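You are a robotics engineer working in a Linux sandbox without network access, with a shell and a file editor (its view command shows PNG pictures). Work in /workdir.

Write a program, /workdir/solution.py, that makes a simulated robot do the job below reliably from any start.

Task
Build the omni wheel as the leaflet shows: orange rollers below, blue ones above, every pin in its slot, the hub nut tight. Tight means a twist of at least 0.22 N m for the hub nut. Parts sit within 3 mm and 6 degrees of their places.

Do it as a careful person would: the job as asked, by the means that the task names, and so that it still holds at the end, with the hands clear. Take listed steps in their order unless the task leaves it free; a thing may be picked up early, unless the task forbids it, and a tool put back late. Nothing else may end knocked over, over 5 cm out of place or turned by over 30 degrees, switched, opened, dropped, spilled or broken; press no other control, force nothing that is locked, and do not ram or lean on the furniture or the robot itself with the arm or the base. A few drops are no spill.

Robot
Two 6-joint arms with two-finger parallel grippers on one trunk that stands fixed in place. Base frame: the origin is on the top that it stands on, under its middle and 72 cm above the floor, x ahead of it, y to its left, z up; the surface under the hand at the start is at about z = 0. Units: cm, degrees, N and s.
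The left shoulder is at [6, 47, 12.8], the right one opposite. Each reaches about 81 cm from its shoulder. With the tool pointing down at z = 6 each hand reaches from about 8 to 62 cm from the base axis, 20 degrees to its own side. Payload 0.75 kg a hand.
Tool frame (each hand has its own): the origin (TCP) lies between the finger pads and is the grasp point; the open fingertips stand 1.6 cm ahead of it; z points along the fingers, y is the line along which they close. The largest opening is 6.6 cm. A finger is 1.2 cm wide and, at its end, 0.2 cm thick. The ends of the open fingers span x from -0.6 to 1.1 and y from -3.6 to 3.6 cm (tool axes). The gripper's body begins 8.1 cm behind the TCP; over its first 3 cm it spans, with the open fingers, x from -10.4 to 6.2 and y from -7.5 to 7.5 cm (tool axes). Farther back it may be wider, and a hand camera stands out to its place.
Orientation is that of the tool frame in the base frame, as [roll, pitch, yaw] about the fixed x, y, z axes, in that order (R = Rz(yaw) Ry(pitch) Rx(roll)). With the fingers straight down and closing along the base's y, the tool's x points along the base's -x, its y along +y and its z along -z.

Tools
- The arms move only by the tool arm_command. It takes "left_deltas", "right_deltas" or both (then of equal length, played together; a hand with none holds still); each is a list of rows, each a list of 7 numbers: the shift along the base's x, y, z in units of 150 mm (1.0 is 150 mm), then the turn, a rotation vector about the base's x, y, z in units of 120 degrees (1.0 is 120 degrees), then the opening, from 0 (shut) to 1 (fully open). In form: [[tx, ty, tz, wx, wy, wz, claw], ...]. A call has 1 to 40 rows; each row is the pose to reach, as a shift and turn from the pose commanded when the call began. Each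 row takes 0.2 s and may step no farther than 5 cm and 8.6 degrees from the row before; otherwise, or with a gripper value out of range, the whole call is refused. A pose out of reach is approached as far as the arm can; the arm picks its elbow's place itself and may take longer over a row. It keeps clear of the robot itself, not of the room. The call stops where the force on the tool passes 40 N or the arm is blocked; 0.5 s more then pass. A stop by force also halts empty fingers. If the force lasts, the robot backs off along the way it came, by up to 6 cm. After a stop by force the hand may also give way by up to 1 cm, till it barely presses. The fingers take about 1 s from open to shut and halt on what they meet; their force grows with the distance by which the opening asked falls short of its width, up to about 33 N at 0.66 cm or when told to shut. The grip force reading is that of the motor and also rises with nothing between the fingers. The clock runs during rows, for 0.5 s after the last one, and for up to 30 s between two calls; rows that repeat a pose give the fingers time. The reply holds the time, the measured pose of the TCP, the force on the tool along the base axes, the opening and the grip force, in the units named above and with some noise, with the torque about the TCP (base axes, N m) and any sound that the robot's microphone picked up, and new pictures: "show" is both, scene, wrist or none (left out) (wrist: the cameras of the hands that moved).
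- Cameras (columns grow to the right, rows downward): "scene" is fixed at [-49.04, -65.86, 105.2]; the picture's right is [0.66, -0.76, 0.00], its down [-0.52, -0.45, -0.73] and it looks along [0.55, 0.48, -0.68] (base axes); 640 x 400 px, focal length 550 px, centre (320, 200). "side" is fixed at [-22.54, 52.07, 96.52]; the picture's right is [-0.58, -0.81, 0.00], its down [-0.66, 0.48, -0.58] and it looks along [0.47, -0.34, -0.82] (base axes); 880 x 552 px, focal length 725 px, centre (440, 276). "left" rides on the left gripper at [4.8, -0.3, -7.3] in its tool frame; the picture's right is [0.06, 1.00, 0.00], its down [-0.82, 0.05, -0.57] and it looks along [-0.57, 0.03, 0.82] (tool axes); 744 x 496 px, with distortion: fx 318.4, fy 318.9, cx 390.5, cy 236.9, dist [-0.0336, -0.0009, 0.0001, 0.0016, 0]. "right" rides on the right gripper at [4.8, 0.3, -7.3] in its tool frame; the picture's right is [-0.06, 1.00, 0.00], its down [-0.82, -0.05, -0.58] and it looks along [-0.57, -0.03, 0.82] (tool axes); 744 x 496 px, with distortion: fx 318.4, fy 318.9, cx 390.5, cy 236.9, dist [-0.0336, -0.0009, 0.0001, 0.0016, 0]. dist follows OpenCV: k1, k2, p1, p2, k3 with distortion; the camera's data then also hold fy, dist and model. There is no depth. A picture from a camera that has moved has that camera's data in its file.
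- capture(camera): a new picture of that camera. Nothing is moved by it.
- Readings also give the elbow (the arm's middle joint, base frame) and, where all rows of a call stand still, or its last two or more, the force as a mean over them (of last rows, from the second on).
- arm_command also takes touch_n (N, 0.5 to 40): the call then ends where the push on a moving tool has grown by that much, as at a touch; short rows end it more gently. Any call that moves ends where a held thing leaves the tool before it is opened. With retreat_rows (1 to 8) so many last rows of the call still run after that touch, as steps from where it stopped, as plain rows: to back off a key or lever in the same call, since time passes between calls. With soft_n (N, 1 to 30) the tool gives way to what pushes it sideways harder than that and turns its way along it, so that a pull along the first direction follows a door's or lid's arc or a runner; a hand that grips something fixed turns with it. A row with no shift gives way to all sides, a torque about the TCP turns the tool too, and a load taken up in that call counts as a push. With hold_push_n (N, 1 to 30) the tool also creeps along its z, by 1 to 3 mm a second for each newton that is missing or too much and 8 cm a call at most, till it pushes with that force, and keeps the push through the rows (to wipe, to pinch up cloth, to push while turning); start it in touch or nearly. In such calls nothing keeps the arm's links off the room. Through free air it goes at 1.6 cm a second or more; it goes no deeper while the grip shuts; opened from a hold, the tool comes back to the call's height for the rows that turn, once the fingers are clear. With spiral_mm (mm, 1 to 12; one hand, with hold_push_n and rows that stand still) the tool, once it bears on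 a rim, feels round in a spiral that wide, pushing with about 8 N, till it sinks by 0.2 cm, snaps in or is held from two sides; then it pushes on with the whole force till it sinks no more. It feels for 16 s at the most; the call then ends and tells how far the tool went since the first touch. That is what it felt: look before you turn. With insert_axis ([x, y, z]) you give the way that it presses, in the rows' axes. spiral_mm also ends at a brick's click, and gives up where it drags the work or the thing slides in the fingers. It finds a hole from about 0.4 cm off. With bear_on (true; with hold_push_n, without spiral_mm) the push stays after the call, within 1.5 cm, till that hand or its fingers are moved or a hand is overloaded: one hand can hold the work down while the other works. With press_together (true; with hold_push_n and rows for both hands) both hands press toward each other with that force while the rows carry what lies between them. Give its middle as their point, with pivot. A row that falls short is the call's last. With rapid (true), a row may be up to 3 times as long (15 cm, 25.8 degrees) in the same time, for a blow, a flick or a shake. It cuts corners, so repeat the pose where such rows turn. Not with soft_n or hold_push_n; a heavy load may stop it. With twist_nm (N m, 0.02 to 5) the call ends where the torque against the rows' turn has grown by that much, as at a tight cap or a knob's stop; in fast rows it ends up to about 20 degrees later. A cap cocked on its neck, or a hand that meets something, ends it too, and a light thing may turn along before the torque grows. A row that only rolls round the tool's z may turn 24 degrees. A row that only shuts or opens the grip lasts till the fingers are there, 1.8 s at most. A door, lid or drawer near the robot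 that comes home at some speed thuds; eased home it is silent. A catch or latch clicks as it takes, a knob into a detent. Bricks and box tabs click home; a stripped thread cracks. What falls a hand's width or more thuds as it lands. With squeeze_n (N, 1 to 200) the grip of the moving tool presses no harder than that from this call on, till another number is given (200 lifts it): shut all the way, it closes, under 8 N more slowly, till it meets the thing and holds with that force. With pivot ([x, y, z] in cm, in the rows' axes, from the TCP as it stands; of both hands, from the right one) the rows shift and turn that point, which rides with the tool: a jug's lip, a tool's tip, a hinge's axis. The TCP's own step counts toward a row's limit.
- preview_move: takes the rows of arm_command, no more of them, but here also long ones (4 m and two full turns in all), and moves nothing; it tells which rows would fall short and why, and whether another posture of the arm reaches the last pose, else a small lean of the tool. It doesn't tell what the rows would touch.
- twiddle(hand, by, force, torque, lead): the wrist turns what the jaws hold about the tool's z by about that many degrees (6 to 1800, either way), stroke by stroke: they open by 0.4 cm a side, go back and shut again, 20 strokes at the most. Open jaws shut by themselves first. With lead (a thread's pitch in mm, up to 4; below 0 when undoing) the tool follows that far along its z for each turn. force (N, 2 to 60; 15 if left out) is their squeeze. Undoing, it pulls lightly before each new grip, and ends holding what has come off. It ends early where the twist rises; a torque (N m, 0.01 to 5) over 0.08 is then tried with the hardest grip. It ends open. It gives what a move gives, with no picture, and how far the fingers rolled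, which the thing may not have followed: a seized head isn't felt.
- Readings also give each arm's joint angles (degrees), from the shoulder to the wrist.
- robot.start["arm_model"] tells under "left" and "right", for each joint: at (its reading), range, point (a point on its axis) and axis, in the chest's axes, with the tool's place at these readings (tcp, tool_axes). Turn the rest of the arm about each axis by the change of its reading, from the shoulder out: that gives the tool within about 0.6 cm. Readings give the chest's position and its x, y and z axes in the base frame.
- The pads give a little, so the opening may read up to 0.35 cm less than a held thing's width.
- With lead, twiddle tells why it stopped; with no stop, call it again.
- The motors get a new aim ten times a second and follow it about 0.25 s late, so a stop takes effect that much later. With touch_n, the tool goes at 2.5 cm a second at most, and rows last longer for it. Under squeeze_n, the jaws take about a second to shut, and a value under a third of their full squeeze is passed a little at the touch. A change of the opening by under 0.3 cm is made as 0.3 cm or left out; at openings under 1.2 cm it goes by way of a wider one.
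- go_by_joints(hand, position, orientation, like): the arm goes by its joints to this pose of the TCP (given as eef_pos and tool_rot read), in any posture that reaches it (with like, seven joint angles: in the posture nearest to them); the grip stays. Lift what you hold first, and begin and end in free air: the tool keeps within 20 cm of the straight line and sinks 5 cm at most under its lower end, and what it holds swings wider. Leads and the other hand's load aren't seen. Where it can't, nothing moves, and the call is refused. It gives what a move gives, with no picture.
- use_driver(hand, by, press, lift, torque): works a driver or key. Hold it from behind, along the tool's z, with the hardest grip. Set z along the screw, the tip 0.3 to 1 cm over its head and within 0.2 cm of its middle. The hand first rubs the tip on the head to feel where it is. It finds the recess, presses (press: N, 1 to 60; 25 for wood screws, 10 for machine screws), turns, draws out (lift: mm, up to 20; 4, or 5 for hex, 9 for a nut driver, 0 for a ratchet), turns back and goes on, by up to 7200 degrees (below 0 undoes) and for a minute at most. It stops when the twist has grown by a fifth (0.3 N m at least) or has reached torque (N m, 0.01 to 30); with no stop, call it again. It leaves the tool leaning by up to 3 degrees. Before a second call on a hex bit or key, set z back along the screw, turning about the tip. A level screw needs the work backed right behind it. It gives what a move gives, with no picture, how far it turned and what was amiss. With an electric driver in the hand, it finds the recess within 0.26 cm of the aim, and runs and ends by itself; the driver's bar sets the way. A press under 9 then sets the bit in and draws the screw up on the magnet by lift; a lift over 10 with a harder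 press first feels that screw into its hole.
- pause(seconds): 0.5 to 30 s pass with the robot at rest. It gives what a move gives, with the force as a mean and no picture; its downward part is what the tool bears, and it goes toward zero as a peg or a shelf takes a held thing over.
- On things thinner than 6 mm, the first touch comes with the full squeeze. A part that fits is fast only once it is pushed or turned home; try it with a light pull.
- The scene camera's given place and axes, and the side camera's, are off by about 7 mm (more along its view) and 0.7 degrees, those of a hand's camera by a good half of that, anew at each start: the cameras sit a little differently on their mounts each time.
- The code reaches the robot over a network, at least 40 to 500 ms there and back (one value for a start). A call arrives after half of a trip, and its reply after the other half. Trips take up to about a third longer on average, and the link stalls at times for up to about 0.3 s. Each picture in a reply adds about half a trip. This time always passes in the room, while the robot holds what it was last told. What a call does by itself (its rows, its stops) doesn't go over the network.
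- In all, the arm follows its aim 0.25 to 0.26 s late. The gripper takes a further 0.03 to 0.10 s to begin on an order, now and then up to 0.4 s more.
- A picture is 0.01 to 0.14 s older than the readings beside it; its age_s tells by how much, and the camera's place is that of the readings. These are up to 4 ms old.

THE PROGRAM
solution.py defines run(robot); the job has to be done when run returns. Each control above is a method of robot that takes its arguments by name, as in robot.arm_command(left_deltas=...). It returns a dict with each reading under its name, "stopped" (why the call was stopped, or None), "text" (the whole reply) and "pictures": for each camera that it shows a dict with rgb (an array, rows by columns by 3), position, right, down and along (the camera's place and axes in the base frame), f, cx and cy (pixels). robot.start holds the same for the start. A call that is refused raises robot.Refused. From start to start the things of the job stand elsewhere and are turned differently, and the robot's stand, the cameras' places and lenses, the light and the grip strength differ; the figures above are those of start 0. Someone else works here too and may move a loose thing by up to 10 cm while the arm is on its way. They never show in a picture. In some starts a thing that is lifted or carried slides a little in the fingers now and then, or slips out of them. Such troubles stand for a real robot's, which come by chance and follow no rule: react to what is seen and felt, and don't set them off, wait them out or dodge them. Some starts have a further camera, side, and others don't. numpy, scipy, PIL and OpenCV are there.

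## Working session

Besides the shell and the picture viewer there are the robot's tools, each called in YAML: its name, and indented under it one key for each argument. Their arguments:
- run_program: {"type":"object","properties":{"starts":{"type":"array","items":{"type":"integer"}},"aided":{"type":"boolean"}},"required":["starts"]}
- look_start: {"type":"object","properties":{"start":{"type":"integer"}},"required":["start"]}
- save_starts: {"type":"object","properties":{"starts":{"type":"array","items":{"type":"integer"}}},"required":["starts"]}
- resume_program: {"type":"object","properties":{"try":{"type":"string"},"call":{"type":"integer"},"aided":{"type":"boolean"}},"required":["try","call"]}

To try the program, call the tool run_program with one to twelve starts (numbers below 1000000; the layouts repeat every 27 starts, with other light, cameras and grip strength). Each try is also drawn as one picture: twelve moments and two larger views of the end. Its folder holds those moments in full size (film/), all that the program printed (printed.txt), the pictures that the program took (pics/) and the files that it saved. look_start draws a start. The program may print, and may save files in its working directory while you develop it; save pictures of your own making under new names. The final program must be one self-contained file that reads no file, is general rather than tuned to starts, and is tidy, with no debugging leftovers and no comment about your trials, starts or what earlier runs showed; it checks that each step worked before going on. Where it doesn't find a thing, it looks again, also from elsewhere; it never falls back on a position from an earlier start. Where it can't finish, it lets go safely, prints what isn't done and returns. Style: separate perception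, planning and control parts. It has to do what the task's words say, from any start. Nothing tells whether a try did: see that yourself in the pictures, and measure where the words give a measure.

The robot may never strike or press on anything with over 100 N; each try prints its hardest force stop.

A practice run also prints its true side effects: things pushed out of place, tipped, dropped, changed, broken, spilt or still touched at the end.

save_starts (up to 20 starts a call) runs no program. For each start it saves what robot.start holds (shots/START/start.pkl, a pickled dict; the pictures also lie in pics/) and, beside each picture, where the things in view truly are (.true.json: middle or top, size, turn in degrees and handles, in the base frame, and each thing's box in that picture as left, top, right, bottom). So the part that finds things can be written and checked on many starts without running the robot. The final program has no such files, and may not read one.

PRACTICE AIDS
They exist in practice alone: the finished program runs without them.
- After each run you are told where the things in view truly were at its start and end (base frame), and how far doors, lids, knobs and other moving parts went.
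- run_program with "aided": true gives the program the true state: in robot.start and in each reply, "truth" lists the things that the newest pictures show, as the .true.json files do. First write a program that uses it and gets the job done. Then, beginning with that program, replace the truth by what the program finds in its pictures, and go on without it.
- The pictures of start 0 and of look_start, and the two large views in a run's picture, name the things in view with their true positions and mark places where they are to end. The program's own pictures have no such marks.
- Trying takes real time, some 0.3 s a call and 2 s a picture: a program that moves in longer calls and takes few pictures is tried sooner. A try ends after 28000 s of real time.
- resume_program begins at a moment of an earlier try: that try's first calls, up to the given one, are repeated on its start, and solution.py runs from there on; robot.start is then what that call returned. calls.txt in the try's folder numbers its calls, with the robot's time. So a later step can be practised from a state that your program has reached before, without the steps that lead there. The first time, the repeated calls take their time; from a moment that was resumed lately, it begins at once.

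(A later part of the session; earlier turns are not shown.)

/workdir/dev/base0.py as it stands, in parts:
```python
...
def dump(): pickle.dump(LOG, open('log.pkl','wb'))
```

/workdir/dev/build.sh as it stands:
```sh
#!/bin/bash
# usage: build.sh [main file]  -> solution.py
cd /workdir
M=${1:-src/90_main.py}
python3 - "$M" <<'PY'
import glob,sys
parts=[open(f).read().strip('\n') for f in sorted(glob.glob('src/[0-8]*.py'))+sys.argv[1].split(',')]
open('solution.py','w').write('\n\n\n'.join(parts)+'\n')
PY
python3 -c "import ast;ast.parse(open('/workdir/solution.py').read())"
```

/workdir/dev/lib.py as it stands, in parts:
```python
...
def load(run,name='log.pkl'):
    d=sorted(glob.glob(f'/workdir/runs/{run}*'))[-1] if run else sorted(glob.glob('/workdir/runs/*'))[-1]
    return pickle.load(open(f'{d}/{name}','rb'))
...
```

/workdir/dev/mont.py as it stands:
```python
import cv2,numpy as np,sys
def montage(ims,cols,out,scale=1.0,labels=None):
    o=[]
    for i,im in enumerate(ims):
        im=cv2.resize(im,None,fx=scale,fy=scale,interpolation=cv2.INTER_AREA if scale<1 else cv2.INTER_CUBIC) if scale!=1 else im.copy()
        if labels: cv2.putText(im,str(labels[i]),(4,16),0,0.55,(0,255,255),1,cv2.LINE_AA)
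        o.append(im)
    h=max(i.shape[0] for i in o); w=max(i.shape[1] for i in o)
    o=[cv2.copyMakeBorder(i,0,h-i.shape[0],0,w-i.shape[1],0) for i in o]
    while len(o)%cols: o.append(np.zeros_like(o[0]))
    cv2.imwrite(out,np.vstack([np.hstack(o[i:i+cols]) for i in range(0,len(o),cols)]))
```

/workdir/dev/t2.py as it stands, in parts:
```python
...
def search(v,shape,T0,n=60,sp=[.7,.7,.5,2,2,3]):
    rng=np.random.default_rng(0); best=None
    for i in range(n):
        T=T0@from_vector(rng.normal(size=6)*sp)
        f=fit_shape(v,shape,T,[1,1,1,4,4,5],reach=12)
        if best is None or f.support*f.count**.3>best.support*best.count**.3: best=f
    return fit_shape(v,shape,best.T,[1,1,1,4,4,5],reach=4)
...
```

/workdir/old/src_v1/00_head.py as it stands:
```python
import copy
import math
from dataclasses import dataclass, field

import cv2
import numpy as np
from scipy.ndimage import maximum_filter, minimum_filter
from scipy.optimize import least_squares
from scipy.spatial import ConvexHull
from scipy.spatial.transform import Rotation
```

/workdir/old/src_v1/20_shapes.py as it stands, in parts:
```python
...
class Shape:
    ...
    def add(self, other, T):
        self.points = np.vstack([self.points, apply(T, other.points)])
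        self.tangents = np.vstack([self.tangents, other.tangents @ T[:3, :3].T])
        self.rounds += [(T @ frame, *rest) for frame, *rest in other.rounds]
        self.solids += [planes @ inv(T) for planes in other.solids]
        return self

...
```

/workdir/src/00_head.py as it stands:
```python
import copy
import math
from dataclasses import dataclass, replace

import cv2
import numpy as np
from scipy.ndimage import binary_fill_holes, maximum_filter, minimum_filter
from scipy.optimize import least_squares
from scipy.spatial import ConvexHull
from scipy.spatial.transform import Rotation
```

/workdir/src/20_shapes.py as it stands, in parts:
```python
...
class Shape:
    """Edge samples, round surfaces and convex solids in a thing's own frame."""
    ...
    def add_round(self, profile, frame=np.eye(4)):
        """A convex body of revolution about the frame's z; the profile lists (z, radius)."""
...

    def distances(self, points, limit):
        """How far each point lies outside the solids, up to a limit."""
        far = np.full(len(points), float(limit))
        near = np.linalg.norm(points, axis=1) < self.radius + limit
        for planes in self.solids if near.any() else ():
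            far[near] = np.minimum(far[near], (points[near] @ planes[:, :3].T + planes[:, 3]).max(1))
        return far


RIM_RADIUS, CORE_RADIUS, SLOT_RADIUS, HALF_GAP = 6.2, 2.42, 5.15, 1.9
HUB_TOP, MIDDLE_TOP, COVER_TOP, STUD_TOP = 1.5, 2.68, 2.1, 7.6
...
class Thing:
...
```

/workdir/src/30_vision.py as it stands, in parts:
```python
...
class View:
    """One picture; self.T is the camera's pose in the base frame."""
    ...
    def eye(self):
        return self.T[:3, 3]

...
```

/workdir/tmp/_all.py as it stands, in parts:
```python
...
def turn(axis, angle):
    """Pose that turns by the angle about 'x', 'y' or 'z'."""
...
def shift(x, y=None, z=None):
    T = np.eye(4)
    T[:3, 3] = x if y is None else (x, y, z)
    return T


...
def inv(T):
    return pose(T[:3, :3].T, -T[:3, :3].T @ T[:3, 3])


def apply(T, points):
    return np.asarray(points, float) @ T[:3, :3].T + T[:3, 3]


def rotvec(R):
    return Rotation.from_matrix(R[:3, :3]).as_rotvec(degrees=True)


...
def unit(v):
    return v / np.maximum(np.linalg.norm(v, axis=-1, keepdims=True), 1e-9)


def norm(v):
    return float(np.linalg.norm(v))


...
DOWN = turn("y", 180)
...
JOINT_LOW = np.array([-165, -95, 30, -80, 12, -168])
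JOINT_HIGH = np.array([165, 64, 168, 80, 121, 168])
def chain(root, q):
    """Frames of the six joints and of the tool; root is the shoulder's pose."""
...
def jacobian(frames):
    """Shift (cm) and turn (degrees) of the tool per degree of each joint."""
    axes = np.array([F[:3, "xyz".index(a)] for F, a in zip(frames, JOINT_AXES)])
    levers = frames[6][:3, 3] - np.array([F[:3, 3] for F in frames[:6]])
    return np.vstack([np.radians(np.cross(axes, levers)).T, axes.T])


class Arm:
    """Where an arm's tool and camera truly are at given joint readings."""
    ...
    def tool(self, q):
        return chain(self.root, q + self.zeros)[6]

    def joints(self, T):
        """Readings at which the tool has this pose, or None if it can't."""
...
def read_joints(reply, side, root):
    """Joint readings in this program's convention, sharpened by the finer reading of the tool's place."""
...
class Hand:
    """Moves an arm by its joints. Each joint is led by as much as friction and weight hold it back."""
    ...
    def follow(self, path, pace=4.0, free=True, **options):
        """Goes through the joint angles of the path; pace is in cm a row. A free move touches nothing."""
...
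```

View /workdir/tmp/a.png

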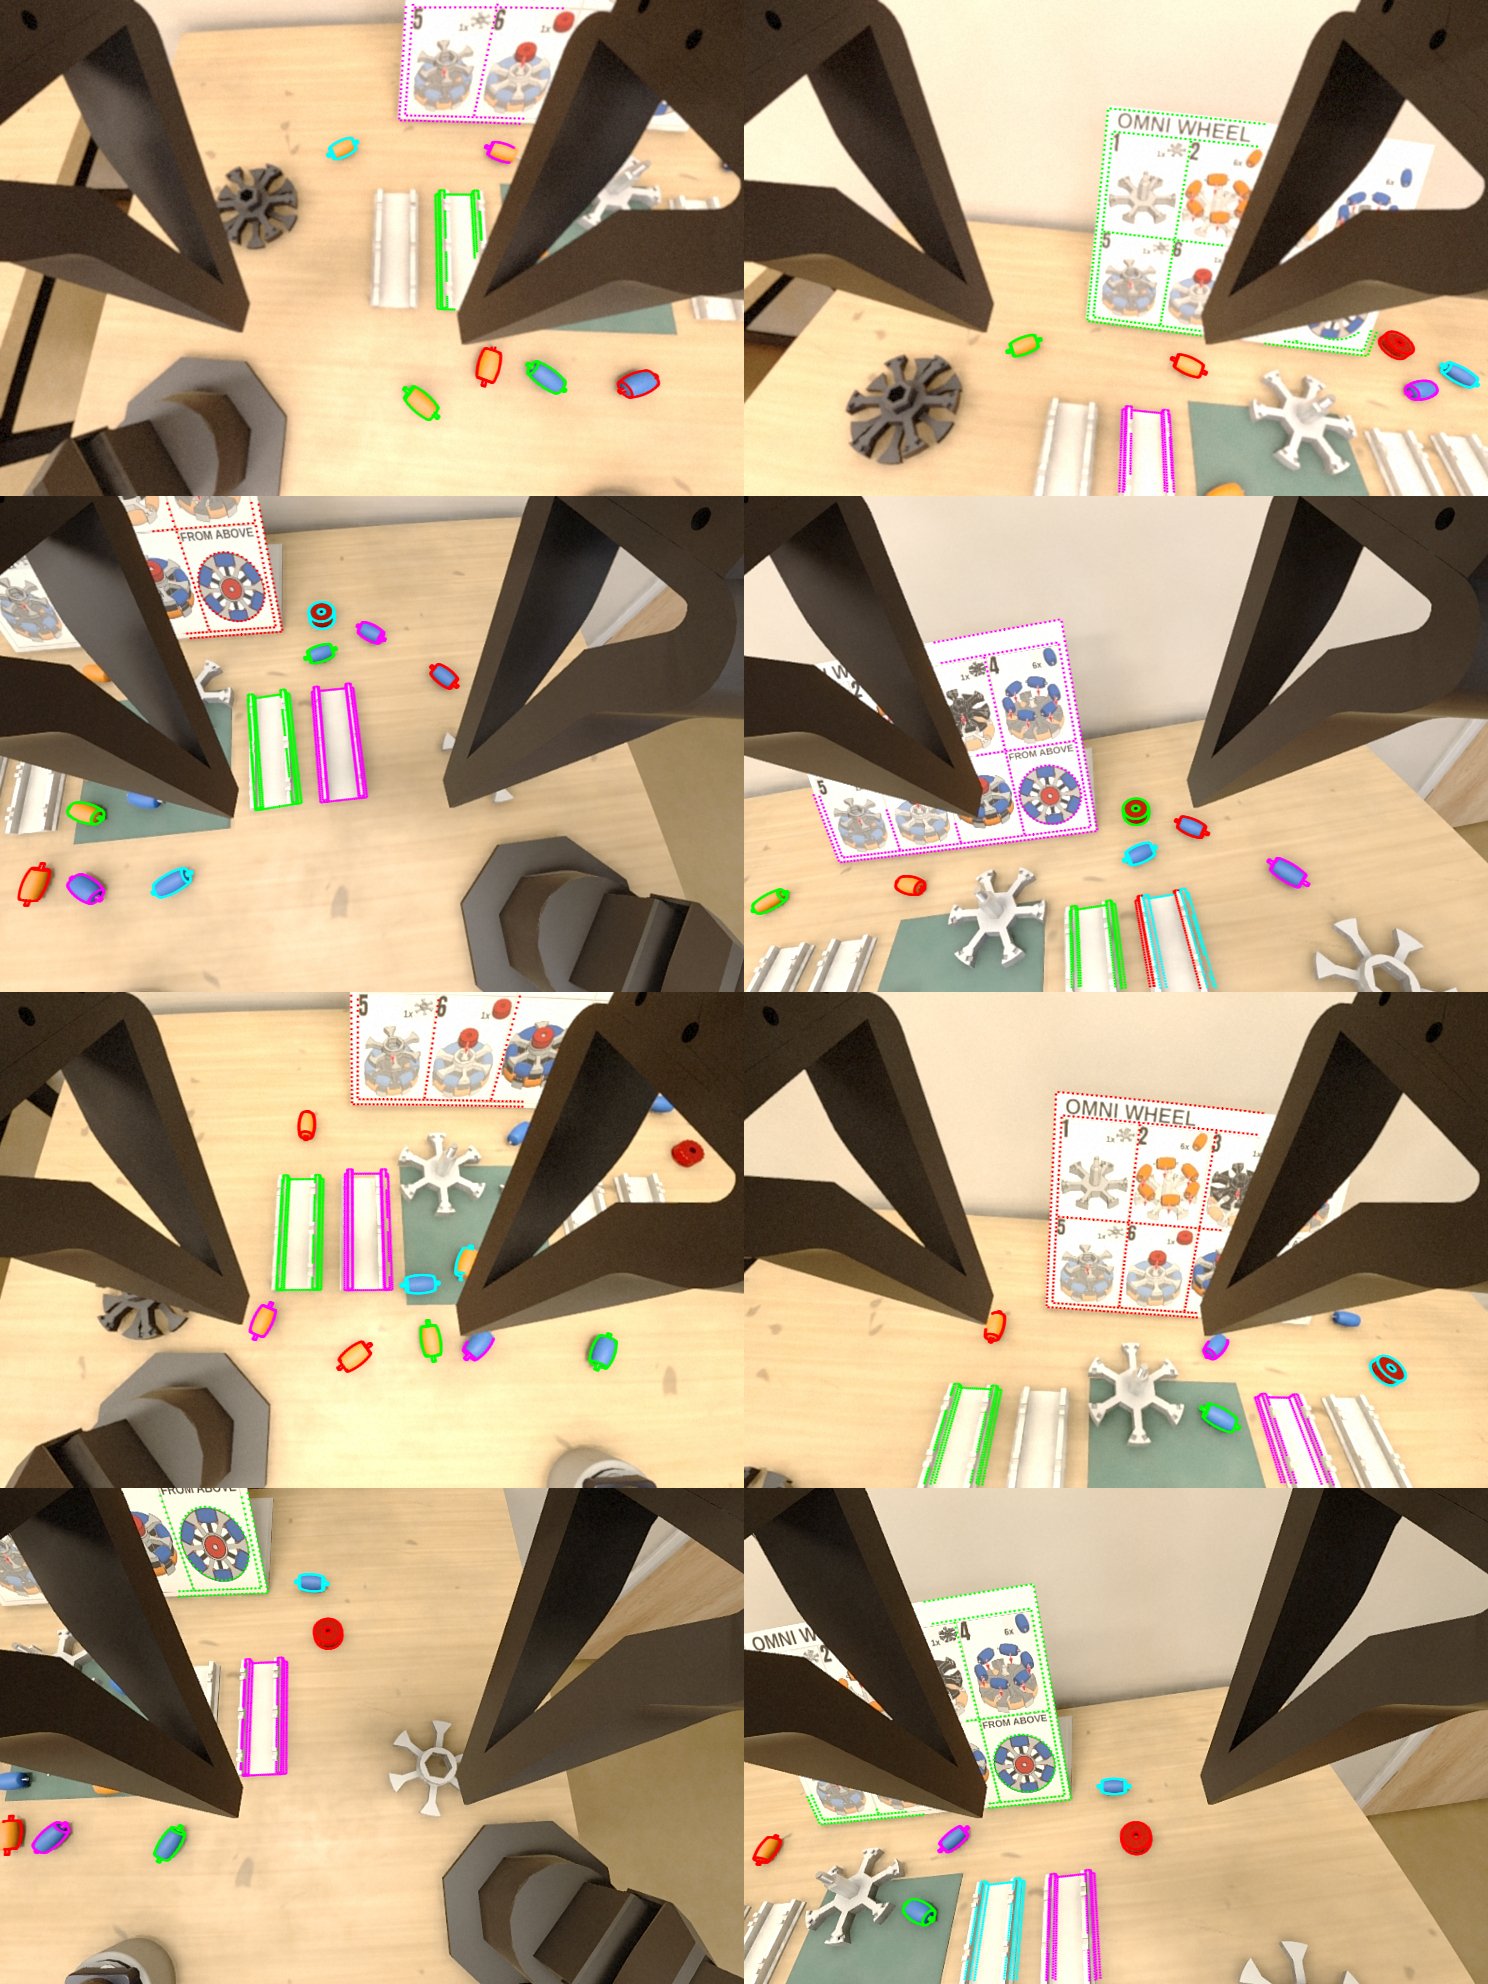

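```bash
cd /workdir && cat > src/50_plan.py <<'EOF'
# ============================================================================
# Planning, part 1: clearance and routes
# ============================================================================

def robot_fixtures(arms):
    """The camera mast and the arms' bases."""
    mast, base = Shape(), Shape()
    mast.add_round([(0, 5.2), (3.5, 5.2)])
    mast.add_round([(3.5, 4.5), (11, 4.5)])
    mast.add_round([(0, 3.0), (53, 3.0)], shift(0, 0, 7) @ turn("y", -17.7))
    base.add_round([(0, 10.8), (2, 10.8)])
    base.add_round([(2, 7), (18, 7)])
    return [Thing("mast", np.eye(4), mast)] + [Thing("base", shift(*arm.shoulder[:2], 0), base) for arm in arms]


@functools.cache
def gripper_balls(opening):
    """Balls (x, y, z, radius) in the tool frame that outline the fingers, the body, the camera and the wrist."""
    balls = []
    for back in (0, 0.3, 0.6, 1.0, 1.5, 2.1, 2.8, 3.6, 4.4, 5.2, 6.1, 7.1):
        for x in np.linspace(-0.2 - 0.37 * back, 0.87 + 0.23 * back, 3 + int(back / 1.5)):
            for y in np.linspace(0.08 * back, 0.2 + 0.33 * back + 0.2 * max(back - 5.2, 0), 2 + int(back / 3)):
                balls += [(x, side * (opening / 2 + y), 1.62 - back, 0.07 * back) for side in (-1, 1)]
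    balls += [(x, y, -7.2, 1.2) for x in (-2, 0, 2) for y in np.linspace(-1, 1, 9) * (opening / 2 + 3.5)]
    balls += [(x, y, -9.3, 1.9) for x in np.linspace(-9.2, 5, 8) for y in np.linspace(-6.3, 6.3, 7)]
    balls += [(5.6, y, -8, 2.6) for y in (-1, 1)] + [(0, 0, z, 5) for z in (-14, -17, -20)]
    return np.array(balls)


class Planner:
    """Works out where the hands may go among the things of the scene."""

    def __init__(self, arms, scene):
        self.arms, self.scene, self.fixtures = arms, scene, robot_fixtures(arms)

    def clearance(self, arm, q, opening, load=None, ignore=(), limit=3.0):
        """Least distance from the arm and its load (a thing placed in the tool frame) to anything else."""
        frames = chain(arm.root, q + arm.zeros)
        balls = gripper_balls(round(opening, 1))
        if load:
            balls = np.vstack([balls, np.c_[apply(load.T, load.shape.corners), np.zeros(len(load.shape.corners))]])
        forearm = np.linspace(frames[2][:3, 3], frames[4][:3, 3], 8)
        points, radii = np.vstack([apply(frames[6], balls[:, :3]), forearm]), np.r_[balls[:, 3], [4.5] * 8]
        least = min(limit, (points[:, 2] - radii).min())
        for thing in self.fixtures + self.scene.things:
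            near = np.linalg.norm(points - thing.T[:3, 3], axis=1) < thing.shape.radius + radii + least
            if near.any() and thing not in ignore:
                least = min(least, (thing.shape.distances(apply(inv(thing.T), points[near])) - radii[near]).min())
        return least

    def route(self, arm, start, goal, opening, load=None):
        """Joint angles to pass through on a clear way to the goal, or None."""
        ends = [(arm.tool(q), self.clearance(arm, q, opening, load)) for q in (start, goal)]

        def is_clear(a, b):
            travel = jacobian(chain(arm.root, (a + b) / 2)) @ (b - a)
            for q in np.linspace(a, b, 2 + int(norm(travel[:3]) / 1.5 + norm(travel[3:]) / 8))[1:]:
                needed = min(2.5, *[room - 0.15 + 0.2 * norm(arm.tool(q)[:3, 3] - T[:3, 3]) for T, room in ends])
                if self.clearance(arm, q, opening, load) < needed:
                    return False
            return True

        for vias in self.detours(arm, start, goal):
            if all(is_clear(a, b) for a, b in zip([start, *vias], [*vias, goal])):
                return [*vias, goal]
        return None

    @staticmethod
    def detours(arm, start, goal):
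        """Ever higher and wider ways round."""
        def aside(q, height, inward=0.0):
            T = arm.tool(q)
            way = unit((arm.shoulder - T[:3, 3]) * (1, 1, 0))
            for pull in (0, 2, 4, 7, 11, -3, -7):
                moved = arm.joints(shift(way * (inward + pull) + (0, 0, max(height - T[2, 3], 0))) @ T)
                if moved is not None and abs(moved[5] - q[5]) < 90:
                    return moved
            return q

        yield []
        middle = (start + goal) / 2
        for height in (10, 13, 17, 22, 28):
            yield [aside(middle, height)]
            yield [aside(start, height), aside(goal, height)]
            for inward in (6, -6, 12):
                yield [aside(start, height), aside(middle, height, inward), aside(goal, height)]
                yield [aside(start, height, inward), aside(goal, height, inward)]
        rng = np.random.default_rng(0)
        for _ in range(150):
            height = rng.uniform(10, 28)
            wandering = np.clip(middle + rng.normal(size=6) * (20, 10, 15, 10, 10, 60), JOINT_LOW, JOINT_HIGH)
            yield [aside(q, height, rng.normal(0, 4)) for q in (start, wandering, goal)]
EOF
python3 - <<'EOF'
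p='/workdir/src/20_shapes.py'
s=open(p).read()
a=s.index("    def distances(self"); b=s.index("RIM_RADIUS, CORE")
s=s[:a]+'''    def distances(self, points):
        """How far each point lies outside the solids, at least."""
        planes = np.vstack(self.solids)
        firsts = np.cumsum([0] + [len(solid) for solid in self.solids[:-1]])
        return np.maximum.reduceat(points @ planes[:, :3].T + planes[:, 3], firsts, axis=1).min(1)


'''+s[b:]
open(p,'w').write(s)
EOF
sed -i 's/^import copy/import copy\nimport functools/' src/00_head.py
cat > dev/x_prev.py <<'EOF'
import pickle
def down(p,yaw=0,pitch=0,roll=0): return shift(p)@turn('z',yaw)@turn('y',pitch)@turn('x',roll)@DOWN
def run(robot):
    st=robot.start; H={}; LOG=[]; rng=np.random.default_rng(5)
    for s in ('left','right'):
        sh=np.add(st["chest position"], st["arm_model"][s]["point"][1])
        M=inv(chain(shift(sh),read_joints(st,s,shift(sh)))[6])@View(st['pictures'][s]).T
        H[s]=Hand(robot,Arm(s,sh,M))
    for h in H.values(): h.follow([h.arm.joints(down([25,45*np.sign(h.arm.shoulder[1]),26]))])
    h=H['left']; n=0
    while n<500:
        if n%2: c=np.array([rng.uniform(2,20),rng.uniform(-10,20),rng.choice([2,2,7,15])])
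        else:
            a=np.radians(rng.uniform(-100,60)); r=rng.uniform(10,22); c=np.array([6+r*np.cos(a),47+r*np.sin(a),rng.choice([2,2,7,15])])
        T=down(c,rng.uniform(-180,180),rng.uniform(-25,25),rng.uniform(-25,25)); q=h.arm.joints(T)
        if q is None: continue
        rows=[]
        for k in range(1,13):
            P=h.arm.tool(h.q+(q-h.q)*k/12)
            rows.append([*((P[:3,3]-h.aim[:3,3])/15),*(rotvec(P@inv(h.aim))/120),0.5])
        try: r=robot.preview_move(left_deltas=np.array(rows).tolist())
        except robot.Refused as e: continue
        if n<3: print(r.keys())
        LOG.append((q,r['text'])); n+=1
    pickle.dump(LOG,open('log.pkl','wb'))
EOF
dev/build.sh dev/x_prev.py; python3 - <<'EOF'
import pickle,numpy as np
t=pickle.load(open('/workdir/tmp/truth.pkl','rb'))
L=sorted((round(np.hypot(*x['centre'][:2]),1),k,x['name'],x['centre']) for k in t for x in t[k]); print(L[:12])
L=sorted((round(np.hypot(x['centre'][0]-6,abs(x['centre'][1])-47),1),k,x['name'],x['centre']) for k in t for x in t[k]); print(L[:12])
L=sorted((x['centre'][0],k,x['name'],x['centre']) for k in t for x in t[k]); print(L[:5],L[-8:])
print([x['centre'][:2] for k in t for x in t[k] if x['name']=='wheel hub'])
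EOF
```

```text
[(np.float64(10.1), 3, 'roller', [4.4, -9.1, 1.1]), (np.float64(10.5), 21, 'roller', [6.4, 8.3, 1.1]), (np.float64(10.6), 18, 'roller', [6.4, 8.4, 1.1]), (np.float64(10.7), 14, 'roller', [6.7, 8.4, 1.1]), (np.float64(11.0), 2, 'roller', [10.9, 1.3, 1.1]), (np.float64(11.1), 7, 'roller', [5.0, 9.9, 1.1]), (np.float64(11.2), 13, 'roller', [11.0, 1.9, 1.1]), (np.float64(11.9), 7, 'roller', [11.7, -2.4, 1.1]), (np.float64(11.9), 11, 'roller', [10.1, 6.2, 1.1]), (np.float64(12.0), 20, 'roller', [11.2, 4.2, 1.1]), (np.float64(12.3), 21, 'roller', [12.0, -2.8, 1.1]), (np.float64(12.7), 17, 'roller', [9.6, 8.3, 1.1])]
[(np.float64(13.9), 9, 'roller', [8.6, 33.3, 1.1]), (np.float64(14.2), 6, 'roller', [18.7, 40.7, 1.1]), (np.float64(14.3), 20, 'roller', [12.3, 34.2, 1.1]), (np.float64(15.2), 0, 'roller', [5.4, 31.8, 1.1]), (np.float64(15.5), 26, 'roller', [16.1, 35.3, 1.1]), (np.float64(15.8), 8, 'roller', [20.3, 40.3, 1.1]), (np.float64(16.2), 25, 'roller', [10.5, 31.4, 1.1]), (np.float64(16.4), 5, 'roller', [17.3, 35.1, 1.1]), (np.float64(16.6), 23, 'roller', [17.6, -35.1, 1.1]), (np.float64(16.6), 24, 'roller', [20.0, 38.0, 1.1]), (np.float64(16.7), 1, 'cover plate', [21.7, -41.4, 1.1]), (np.float64(18.4), 15, 'cover plate', [21.6, -56.8, 1.1])]
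[(4.4, 3, 'roller', [4.4, -9.1, 1.1]), (5.0, 7, 'roller', [5.0, 9.9, 1.1]), (5.4, 0, 'roller', [5.4, 31.8, 1.1]), (5.7, 15, 'roller', [5.7, 14.2, 1.1]), (5.8, 7, 'roller', [5.8, -11.7, 1.1])] [(56.0, 20, 'hub nut', [56.0, -17.8, 0.8]), (57.5, 23, 'hub nut', [57.5, -24.4, 0.8]), (58.0, 18, 'roller', [58.0, -25.9, 1.1]), (58.1, 16, 'roller', [58.1, -24.3, 1.1]), (58.1, 19, 'hub nut', [58.1, -24.6, 0.8]), (59.9, 6, 'roller', [59.9, -26.7, 1.1]), (61.7, 11, 'hub nut', [61.7, -33.6, 0.8]), (62.0, 14, 'hub nut', [62.0, -38.2, 0.8])]
[[30.4, 8.0], [19.2, -1.3], [32.5, -2.2], [16.7, 7.2], [19.2, -1.7], [31.9, 10.0], [30.5, 9.3], [25.8, 1.0], [19.7, 2.3], [18.7, 8.6], [33.3, 9.9], [31.2, 0.2], [40.6, -4.1], [31.1, -12.1], [31.9, -6.0], [32.6, -10.3], [39.0, -3.0], [31.9, -10.0], [31.1, -2.6], [30.5, -0.2], [27.5, 10.6], [31.8, -4.6], [33.6, 6.8], [30.1, 1.4], [40.2, 14.4], [33.3, 10.2], [36.6, -0.8]]
```

run_program:
  starts: [0]
  aided: true

```text
start 0: the program ran to its end; ended at 74 s after 502 calls; force stops 0; side effects: none; picture: runs/009_start0/film.png
truly, at the start (base frame, cm): wheel hub middle [30.4, 8.0, 4.0], turned -170.0 degrees; middle plate middle [40.2, 53.3, 2.2], turned -69.0 degrees; cover plate middle [22.5, -36.1, 1.1], turned -20.0 degrees; roller middle [47.4, 4.0, 1.1], turned 135.0 degrees; roller middle [19.7, 20.3, 1.1], turned -154.0 degrees; roller middle [14.3, 8.4, 1.1], turned 82.0 degrees; roller middle [47.5, 14.0, 1.1], turned 16.0 degrees; roller middle [45.9, 26.7, 1.1], turned 135.0 degrees; roller middle [5.4, 31.8, 1.1], turned -58.0 degrees; roller middle [44.6, -2.6, 1.1], turned 38.0 degrees; roller middle [26.5, 18.9, 1.3], turned -10.0 degrees; roller middle [37.7, -5.9, 1.7], turned -95.0 degrees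; roller middle [18.1, -9.5, 1.1], turned 6.0 degrees; roller middle [14.5, 0.9, 1.1], turned -55.0 degrees; roller middle [35.9, -23.5, 1.1], turned 162.0 degrees; hub nut middle [12.4, -16.0, 0.8], turned 50.0 degrees
truly, at the end (base frame, cm): wheel hub middle [30.4, 8.0, 4.0], turned -170.0 degrees; middle plate middle [40.2, 53.3, 2.2], turned -69.0 degrees; cover plate middle [22.5, -36.1, 1.1], turned -20.0 degrees; roller middle [47.4, 4.0, 1.1], turned 135.0 degrees; roller middle [19.7, 20.3, 1.1], turned -154.0 degrees; roller middle [14.3, 8.4, 1.1], turned 82.0 degrees; roller middle [47.5, 14.0, 1.1], turned 16.0 degrees; roller middle [45.9, 26.7, 1.1], turned 135.0 degrees; roller middle [5.4, 31.8, 1.1], turned -58.0 degrees; roller middle [44.6, -2.6, 1.1], turned 38.0 degrees; roller middle [26.5, 18.9, 1.3], turned -10.0 degrees; roller middle [37.7, -5.9, 1.7], turned -95.0 degrees; roller middle [18.1, -9.5, 1.1], turned 6.0 degrees; roller middle [14.5, 0.9, 1.1], turned -55.0 degrees; roller middle [35.9, -23.5, 1.1], turned 162.0 degrees; hub nut middle [12.4, -16.0, 0.8], turned 50.0 degrees
dict_keys(['stopped', 'text', 'every row is in reach', 'truth', 'pictures'])
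dict_keys(['stopped', 'text', 'every row is in reach', 'truth', 'pictures'])
dict_keys(['stopped', 'text', 'left hand would fall short', 'truth', 'pictures'])
```

```bash
cd /workdir/dev && cat > t19.py <<'EOF'
from lib import *
import re,collections
L=load('009')
class Sc: things=[]
arms=[Arm('left',(6,47,12.8),np.eye(4)),Arm('right',(6,-47,12.8),np.eye(4))]
P=Planner(arms,Sc)
print(L[2][1]); 
c=collections.Counter(re.sub(r'[-\d.]+','#',t)[:300] for q,t in L)
for k,v in c.most_common(8): print(v,k)
EOF
python3 t19.py
```

```text
left hand would fall short: row 10, 11, 12 (row 10: the arm would meet the robot's body; short by 1.4 cm and 10.0 degrees; no clear posture reaches the last pose from here; it does with the tool turned by [17.0, 24.0, 3.0] degrees about the base axes)
303 every row is in reach
33 left hand would fall short: row # (row #: the arm would meet the robot's body; short by # cm and # degrees; no clear posture reaches the last pose from here; it does with the tool turned by [#, #, #] degrees about the base axes)
29 left hand would fall short: row #, #, # (row #: the arm would meet the robot's body; short by # cm and # degrees; no clear posture reaches the last pose from here)
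22 left hand would fall short: row #, # (row #: joint # at its end (# is at the shoulder); short by # cm and # degrees; another posture of the arm reaches the last pose)
21 left hand would fall short: row #, # (row #: the arm would meet the robot's body; short by # cm and # degrees; no clear posture reaches the last pose from here)
21 left hand would fall short: row # (row #: the arm would meet the robot's body; short by # cm and # degrees; no clear posture reaches the last pose from here)
14 left hand would fall short: row # (row #: joint # at its end (# is at the shoulder); short by # cm and # degrees; another posture of the arm reaches the last pose)
13 left hand would fall short: row #, #, # (row #: joint # at its end (# is at the shoulder); short by # cm and # degrees; another posture of the arm reaches the last pose)
```

```bash
cd /workdir/dev && cat > t19.py <<'EOF'
from lib import *
import re,collections
L=load('009')
class Sc: things=[]
arms=[Arm('left',(6,47,12.8),np.eye(4)),Arm('right',(6,-47,12.8),np.eye(4))]
P=Planner(arms,Sc); a=arms[0]
q0=a.joints(shift(25,45,26)@DOWN)
def parts(q):
    frames=chain(a.root,q); balls=gripper_balls(3.3); forearm=np.linspace(frames[2][:3,3],frames[4][:3,3],8)
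    pts=np.vstack([apply(frames[6],balls[:,:3]),forearm]); r=np.r_[balls[:,3],[4.5]*8]
    best=None
    for th in P.fixtures:
        d=th.shape.distances(apply(inv(th.T),pts))-r; i=d.argmin()
        if best is None or d[i]<best[0]: best=(round(d[i],1),th.kind,pts[i].round(0).tolist(),balls[i,:3].round(0).tolist() if i<len(balls) else 'forearm')
    return best
ok=[];bad=[];jl=[]
for q,t in L:
    m=re.search(r'\(row (\d+): ([^;]*);',t)
    if not m: ok.append(parts(q)); continue
    k=int(m[1]); qq=q0+(q-q0)*k/12
    if 'body' in m[2]: bad.append((parts(qq),re.search(r'short by ([\d.]+) cm and ([\d.]+)',t).groups(),qq.round(0)))
    else: jl.append((m[2],qq.round(0)))
print('ok smallest'); [print(o) for o in sorted(ok)[:14]]
print('bad largest'); [print(o) for o in sorted(bad,key=lambda b:-b[0][0])[:25]]
print(len(jl)); [print(j) for j in jl[:14]]
EOF
python3 t19.py
```

```text
ok smallest
(np.float64(-6.0), 'base', [8.0, 45.0, 13.0], [-9.0, 6.0, -9.0])
(np.float64(-6.0), 'base', [8.0, 49.0, 12.0], [-9.0, -6.0, -9.0])
(np.float64(-4.0), 'mast', [-5.0, -1.0, 22.0], [-7.0, -4.0, -9.0])
(np.float64(-2.6), 'mast', [3.0, -2.0, 10.0], [-7.0, -6.0, -9.0])
(np.float64(-2.5), 'base', [12.0, 46.0, 13.0], [5.0, 6.0, -9.0])
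(np.float64(-2.5), 'mast', [4.0, 1.0, 10.0], [6.0, 1.0, -8.0])
(np.float64(-2.3), 'mast', [1.0, 0.0, 12.0], [-9.0, -6.0, -9.0])
(np.float64(-2.1), 'mast', [-4.0, -3.0, 21.0], [5.0, -6.0, -9.0])
(np.float64(-2.1), 'mast', [-1.0, 2.0, 21.0], [6.0, -1.0, -8.0])
(np.float64(-2.0), 'mast', [1.0, 1.0, 12.0], [5.0, 6.0, -9.0])
(np.float64(-1.8), 'mast', [2.0, 4.0, 10.0], [-9.0, -6.0, -9.0])
(np.float64(-1.7), 'base', [9.0, 53.0, 13.0], [-7.0, 6.0, -9.0])
(np.float64(-1.5), 'base', [2.0, 42.0, 18.0], [-9.0, -6.0, -9.0])
(np.float64(-1.5), 'base', [13.0, 43.0, 13.0], [6.0, 1.0, -8.0])
bad largest
((np.float64(2.9), 'base', [16.0, 53.0, 17.0], [1.0, 6.0, -9.0]), ('1.5', '8.0'), array([ 32., -17., 143.,   7.,  72., -97.]))
((np.float64(2.8), 'base', [18.0, 48.0, 17.0], [5.0, 6.0, -9.0]), ('1.4', '7.0'), array([ 19., -18., 143.,   6.,  72., -86.]))
((np.float64(2.4), 'base', [17.0, 54.0, 5.0], [-0.0, -3.0, -0.0]), ('2.0', '5.0'), array([ 38., -15., 148.,  -6.,  60., 100.]))
((np.float64(2.2), 'base', [18.0, 44.0, 4.0], [1.0, -2.0, 2.0]), ('1.4', '7.0'), array([-32., -10., 144.,  13.,  71.,  49.]))
((np.float64(2.1), 'base', [13.0, 36.0, 4.0], [0.0, -2.0, 2.0]), ('0.4', '2.0'), array([-61., -10., 142.,  -1.,  72., 107.]))
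((np.float64(2.0), 'base', [18.0, 40.0, 24.0], 'forearm'), ('0.4', '1.0'), array([-29., -18., 156., -27.,  33., -68.]))
((np.float64(1.9), 'base', [5.0, 36.0, 14.0], [3.0, -6.0, -9.0]), ('1.7', '198.0'), array([-115.,  -15.,  150.,   21.,   59.,   56.]))
((np.float64(1.8), 'base', [12.0, 56.0, 13.0], [-1.0, -6.0, -9.0]), ('1.4', '3.0'), array([ 71., -15., 151., -24.,  59., 126.]))
((np.float64(1.7), 'base', [18.0, 49.0, 24.0], 'forearm'), ('1.2', '5.0'), array([ 10., -21., 158., -25.,  36., -46.]))
((np.float64(1.6), 'base', [10.0, 38.0, 15.0], [-9.0, -6.0, -9.0]), ('1.5', '9.0'), array([-38.,  -3., 144., -13.,  64., 136.]))
((np.float64(1.6), 'base', [11.0, 38.0, 19.0], [-3.0, -6.0, -9.0]), ('1.4', '9.0'), array([-53., -22., 143.,  -6.,  75., 110.]))
((np.float64(1.6), 'base', [13.0, 39.0, 16.0], [5.0, 6.0, -9.0]), ('2.8', '4.0'), array([-44., -11., 144.,  -9.,  72., -43.]))
((np.float64(1.4), 'base', [11.0, 38.0, 10.0], [-1.0, 6.0, -9.0]), ('1.6', '1.0'), array([-72., -25., 159.,   4.,  35., -92.]))
((np.float64(1.3), 'base', [11.0, 38.0, 14.0], [5.0, 6.0, -9.0]), ('2.0', '4.0'), array([-45., -20., 150.,  17.,  64., -99.]))
((np.float64(1.3), 'base', [15.0, 43.0, 15.0], [1.0, 6.0, -9.0]), ('1.2', '4.0'), array([-14., -26., 151.,  -9.,  58., -80.]))
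((np.float64(1.2), 'base', [15.0, 42.0, 15.0], [3.0, 6.0, -9.0]), ('0.5', '1.0'), array([-23., -25., 150.,   2.,  57., -75.]))
((np.float64(1.2), 'base', [5.0, 35.0, 3.0], [1.0, -3.0, -0.0]), ('2.8', '12.0'), array([-84., -11., 149., -11.,  59.,  85.]))
((np.float64(1.1), 'base', [16.0, 47.0, 21.0], [-9.0, 6.0, -9.0]), ('0.4', '2.0'), array([ -26.,  -16.,  139.,   -2.,   79., -120.]))
((np.float64(0.9), 'base', [14.0, 41.0, 18.0], [5.0, -6.0, -9.0]), ('1.7', '8.0'), array([-42., -17., 144.,  10.,  72.,  42.]))
((np.float64(0.9), 'base', [14.0, 41.0, 13.0], [5.0, 6.0, -9.0]), ('1.3', '3.0'), array([-20., -22., 152.,  -7.,  51., -61.]))
((np.float64(0.8), 'base', [15.0, 51.0, 13.0], [5.0, -6.0, -9.0]), ('2.6', '3.0'), array([ 24.,  -9., 149.,  12.,  61.,  32.]))
((np.float64(0.8), 'base', [14.0, 42.0, 12.0], [3.0, 6.0, -9.0]), ('1.9', '5.0'), array([-20., -26., 155.,   3.,  48., -87.]))
((np.float64(0.7), 'base', [15.0, 51.0, 9.0], [5.0, 6.0, -9.0]), ('1.5', '5.0'), array([ 28., -23., 159.,  25.,  36., -97.]))
((np.float64(0.6), 'base', [15.0, 44.0, 15.0], [5.0, 6.0, -9.0]), ('0.7', '3.0'), array([  8., -25., 152., -22.,  58., -49.]))
((np.float64(0.6), 'base', [12.0, 40.0, 17.0], [3.0, 6.0, -9.0]), ('2.0', '4.0'), array([-37., -28., 148.,  -5.,  66., -74.]))
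69
('joint 6 at its end (1 is at the shoulder)', array([-70.,  27.,  65.,  10.,  99., 119.]))
('joint 6 at its end (1 is at the shoulder)', array([ -5.,   1., 139.,  16.,  66., 166.]))
('joint 6 at its end (1 is at the shoulder)', array([-84.,  27.,  98.,  14.,  32.,  92.]))
('joint 6 at its end (1 is at the shoulder)', array([-70., -29., 132.,   4.,  92., 117.]))
('joint 6 at its end (1 is at the shoulder)', array([-66.,  27.,  71.,   4.,  84., 116.]))
('joint 6 at its end (1 is at the shoulder)', array([-86.,  19.,  91.,  -1.,  68.,  97.]))
('joint 6 at its end (1 is at the shoulder)', array([-68., -19., 128.,  13.,  89., 111.]))
('joint 6 at its end (1 is at the shoulder)', array([-74.,   5., 110.,  -2.,  85., 114.]))
('joint 6 at its end (1 is at the shoulder)', array([-66.,  -7., 136.,  11.,  67., 127.]))
('joint 6 at its end (1 is at the shoulder)', array([-75.,  23.,  87.,  14.,  62., 112.]))
('joint 6 at its end (1 is at the shoulder)', array([-64.,  -9., 132.,   4.,  68., 120.]))
('joint 6 at its end (1 is at the shoulder)', array([-73.,  26.,  92., -30.,  53., 126.]))
('joint 6 at its end (1 is at the shoulder)', array([-68.,  34.,  59.,  -8.,  90., 123.]))
('joint 6 at its end (1 is at the shoulder)', array([-63.,  -9., 139.,  21.,  35., 122.]))
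```

```bash
cd /workdir/dev && cat > t20.py <<'EOF'
from lib import *
import re,collections
L=load('009')
a=Arm('left',(6,47,12.8),np.eye(4))
q0=a.joints(shift(25,45,26)@DOWN)
def sd(A,B): 
    d=np.linalg.norm(A[:,None]-B[None],axis=2); i,j=np.unravel_index(d.argmin(),d.shape); return round(d[i,j],1),i,j
def feats(q):
    f=chain(a.root,q); hand=np.linspace(f[4][:3,3],f[6][:3,3],21); fore=np.linspace(f[2][:3,3],f[4][:3,3],31)
    base=np.linspace((6,47,0),(6,47,12.8),14); upper=np.linspace(f[1][:3,3],apply(f[1],[0,0,30]),31)
    pole=np.linspace((0,0,7),(-16,0,57),53); col=np.linspace((0,0,0),(0,0,10),11)
    return dict(hb=sd(hand,base),hu=sd(hand,upper),hp=sd(hand,pole),hc=sd(hand,col),fp=sd(fore,pole))
ok=[];bad=[]
for q,t in L:
    m=re.search(r'\(row (\d+): ([^;]*);',t)
    if not m: ok.append((feats(q),q)); continue
    k=int(m[1]); qq=q0+(q-q0)*k/12
    if 'body' in m[2]: bad.append((feats(qq),qq,re.search(r'short by ([\d.]+) cm and ([\d.]+)',t).groups()))
fmt=lambda f:' '.join(f"{k} {v[0]}({v[1]},{v[2]})" for k,v in f.items() if v[0]<20)
for key in ('hb','hu','hp','hc','fp'):
    print('OK min',key,[(float(o[0][key][0]),int(o[0][key][1]),int(o[0][key][2])) for o in sorted(ok,key=lambda o:o[0][key][0])[:8]])
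B=[b for b in bad if b[0]['hb'][0]<25]; M=[b for b in bad if b[0]['hb'][0]>=25]
for b in sorted(B,key=lambda b:-b[0]['hb'][0])[:14]: print(fmt(b[0]),b[2])
print(len(M))
for b in sorted(M,key=lambda b:-min(b[0]['hc'][0],b[0]['hp'][0]))[:16]: print(fmt(b[0]),b[2])
EOF
python3 t20.py
```

```text
OK min hb [(10.3, 17, 13), (10.3, 20, 13), (10.4, 20, 13), (11.0, 17, 13), (11.1, 20, 13), (11.3, 20, 13), (11.8, 20, 13), (12.1, 20, 13)]
OK min hu [(10.3, 17, 0), (10.3, 20, 0), (10.4, 20, 0), (11.0, 17, 0), (11.1, 20, 0), (11.3, 20, 0), (11.8, 20, 0), (12.1, 20, 0)]
OK min hp [(4.9, 20, 0), (6.3, 20, 6), (7.5, 20, 0), (7.8, 10, 16), (7.8, 20, 7), (8.3, 20, 6), (8.5, 20, 0), (8.8, 8, 17)]
OK min hc [(4.9, 20, 7), (6.6, 20, 10), (7.5, 20, 7), (8.0, 20, 10), (8.1, 20, 10), (8.3, 20, 10), (8.5, 20, 7), (9.0, 20, 2)]
OK min fp [(7.1, 22, 17), (7.9, 30, 26), (8.6, 22, 13), (8.6, 26, 25), (9.2, 30, 24), (9.8, 28, 17), (10.1, 30, 16), (10.6, 30, 16)]
hb 17.9(4,13) hu 17.9(4,0) ('0.4', '1.0')
hb 17.0(20,4) hu 17.1(11,0) ('1.3', '3.0')
hb 16.8(11,13) hu 16.8(11,0) ('0.7', '4.0')
hb 16.6(5,13) hu 16.6(5,0) ('1.2', '5.0')
hb 16.6(20,5) hu 16.9(13,0) ('0.5', '1.0')
hb 16.5(20,4) hu 17.1(12,0) ('1.4', '3.0')
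hb 16.5(5,13) hu 16.5(5,0) ('1.0', '7.0')
hb 16.3(12,13) hu 16.3(12,0) ('0.7', '3.0')
hb 16.2(20,4) hu 17.1(13,0) ('1.7', '198.0')
hb 16.1(10,13) hu 16.1(10,0) ('1.9', '5.0')
hb 16.1(20,5) hu 16.3(13,0) ('1.2', '4.0')
hb 16.0(14,8) hu 16.1(9,0) ('2.0', '12.0')
hb 15.9(5,13) hu 15.9(5,0) ('1.5', '5.0')
hb 15.9(20,5) hu 16.2(13,0) ('1.6', '6.0')
37
hp 12.6(15,0) hc 12.5(18,4) fp 14.6(30,13) ('0.7', '1.0')
hp 11.0(13,0) hc 10.6(10,10) fp 11.2(30,13) ('4.1', '9.0')
hp 10.5(16,0) hc 10.1(13,10) fp 13.8(30,13) ('2.1', '5.0')
hp 10.2(14,0) hc 9.9(11,10) fp 10.4(24,14) ('2.6', '4.0')
hp 10.5(2,13) hc 9.8(12,10) fp 10.5(30,15) ('2.3', '5.0')
hp 9.8(10,7) hc 9.2(14,10) fp 10.1(30,17) ('5.2', '12.0')
hp 9.6(12,0) hc 8.7(9,10) fp 9.9(30,11) ('1.0', '1.0')
hp 8.7(0,15) hc 8.5(12,10) fp 8.1(27,16) ('1.2', '2.0')
hp 8.3(16,0) hc 7.8(20,2) fp 13.0(26,13) ('1.9', '1.0')
hp 8.4(16,0) hc 7.7(13,10) fp 8.8(30,15) ('0.4', '0.0')
hp 7.8(10,4) hc 7.6(11,10) fp 6.2(25,15) ('5.4', '5.0')
hp 7.6(14,12) hc 8.4(20,10) fp 9.2(30,25) ('2.3', '1.0')
hp 7.8(16,0) hc 7.2(20,2) fp 11.7(30,13) ('2.4', '6.0')
hp 7.2(15,0) hc 7.1(20,2) fp 8.7(24,15) ('6.1', '9.0')
hp 7.5(12,0) hc 6.9(10,10) fp 9.6(30,11) ('3.9', '6.0')
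hp 6.7(0,13) hc 8.3(9,10) fp 3.7(24,14) ('4.4', '8.0')
```

```bash
cd /workdir && python3 - <<'EOF'
p='/workdir/src/50_plan.py'
s=open(p).read()
s=s.replace('''    """The camera mast and the arms' bases."""''','''    """The camera mast and the arms' bases, with the room that the robot keeps round them."""''')
s=s.replace('''    mast.add_round([(0, 5.2), (3.5, 5.2)])
    mast.add_round([(3.5, 4.5), (11, 4.5)])
    mast.add_round([(0, 3.0), (53, 3.0)], shift(0, 0, 7) @ turn("y", -17.7))
    base.add_round([(0, 10.8), (2, 10.8)])
    base.add_round([(2, 7), (18, 7)])
''','''    mast.add_round([(0, 6.2), (4, 6.2), (12, 5)])
    mast.add_round([(0, 4.0), (53, 4.0)], shift(0, 0, 7) @ turn("y", -17.7))
    base.add_round([(0, 11), (4, 11), (24, 9)])
''')
open(p,'w').write(s)
EOF
cd dev && sed -i 's/print(len(jl)).*//; s/sorted(ok)\[:14\]/sorted(ok)[:1]/; s/\[:25\]/[:14]/' t19.py && python3 t19.py
```

```text
ok smallest
(np.float64(-9.0), 'base', [8.0, 49.0, 12.0], [-9.0, -6.0, -9.0])
bad largest
((np.float64(0.8), 'base', [7.0, 35.0, 17.0], [-7.0, -6.0, -9.0]), ('0.4', '2.0'), array([-61., -10., 142.,  -1.,  72., 107.]))
((np.float64(0.3), 'base', [16.0, 53.0, 17.0], [1.0, 6.0, -9.0]), ('1.5', '8.0'), array([ 32., -17., 143.,   7.,  72., -97.]))
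((np.float64(0.2), 'base', [18.0, 48.0, 17.0], [5.0, 6.0, -9.0]), ('1.4', '7.0'), array([ 19., -18., 143.,   6.,  72., -86.]))
((np.float64(-0.4), 'base', [16.0, 53.0, 14.0], [-1.0, -6.0, -9.0]), ('2.0', '5.0'), array([ 38., -15., 148.,  -6.,  60., 100.]))
((np.float64(-0.4), 'base', [16.0, 44.0, 16.0], [5.0, -6.0, -9.0]), ('1.4', '7.0'), array([-32., -10., 144.,  13.,  71.,  49.]))
((np.float64(-0.8), 'base', [11.0, 38.0, 19.0], [-3.0, -6.0, -9.0]), ('1.4', '9.0'), array([-53., -22., 143.,  -6.,  75., 110.]))
((np.float64(-1.0), 'base', [5.0, 36.0, 14.0], [3.0, -6.0, -9.0]), ('1.7', '198.0'), array([-115.,  -15.,  150.,   21.,   59.,   56.]))
((np.float64(-1.1), 'base', [13.0, 39.0, 16.0], [5.0, 6.0, -9.0]), ('2.8', '4.0'), array([-44., -11., 144.,  -9.,  72., -43.]))
((np.float64(-1.2), 'base', [10.0, 38.0, 15.0], [-9.0, -6.0, -9.0]), ('1.5', '9.0'), array([-38.,  -3., 144., -13.,  64., 136.]))
((np.float64(-1.2), 'base', [16.0, 47.0, 21.0], [-9.0, 6.0, -9.0]), ('0.4', '2.0'), array([ -26.,  -16.,  139.,   -2.,   79., -120.]))
((np.float64(-1.2), 'base', [12.0, 56.0, 13.0], [-1.0, -6.0, -9.0]), ('1.4', '3.0'), array([ 71., -15., 151., -24.,  59., 126.]))
((np.float64(-1.2), 'base', [15.0, 42.0, 27.0], 'forearm'), ('0.4', '1.0'), array([-29., -18., 156., -27.,  33., -68.]))
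((np.float64(-1.5), 'base', [17.0, 46.0, 10.0], [3.0, 6.0, -9.0]), ('1.2', '5.0'), array([ 10., -21., 158., -25.,  36., -46.]))
((np.float64(-1.5), 'base', [15.0, 43.0, 15.0], [1.0, 6.0, -9.0]), ('1.2', '4.0'), array([-14., -26., 151.,  -9.,  58., -80.]))
```

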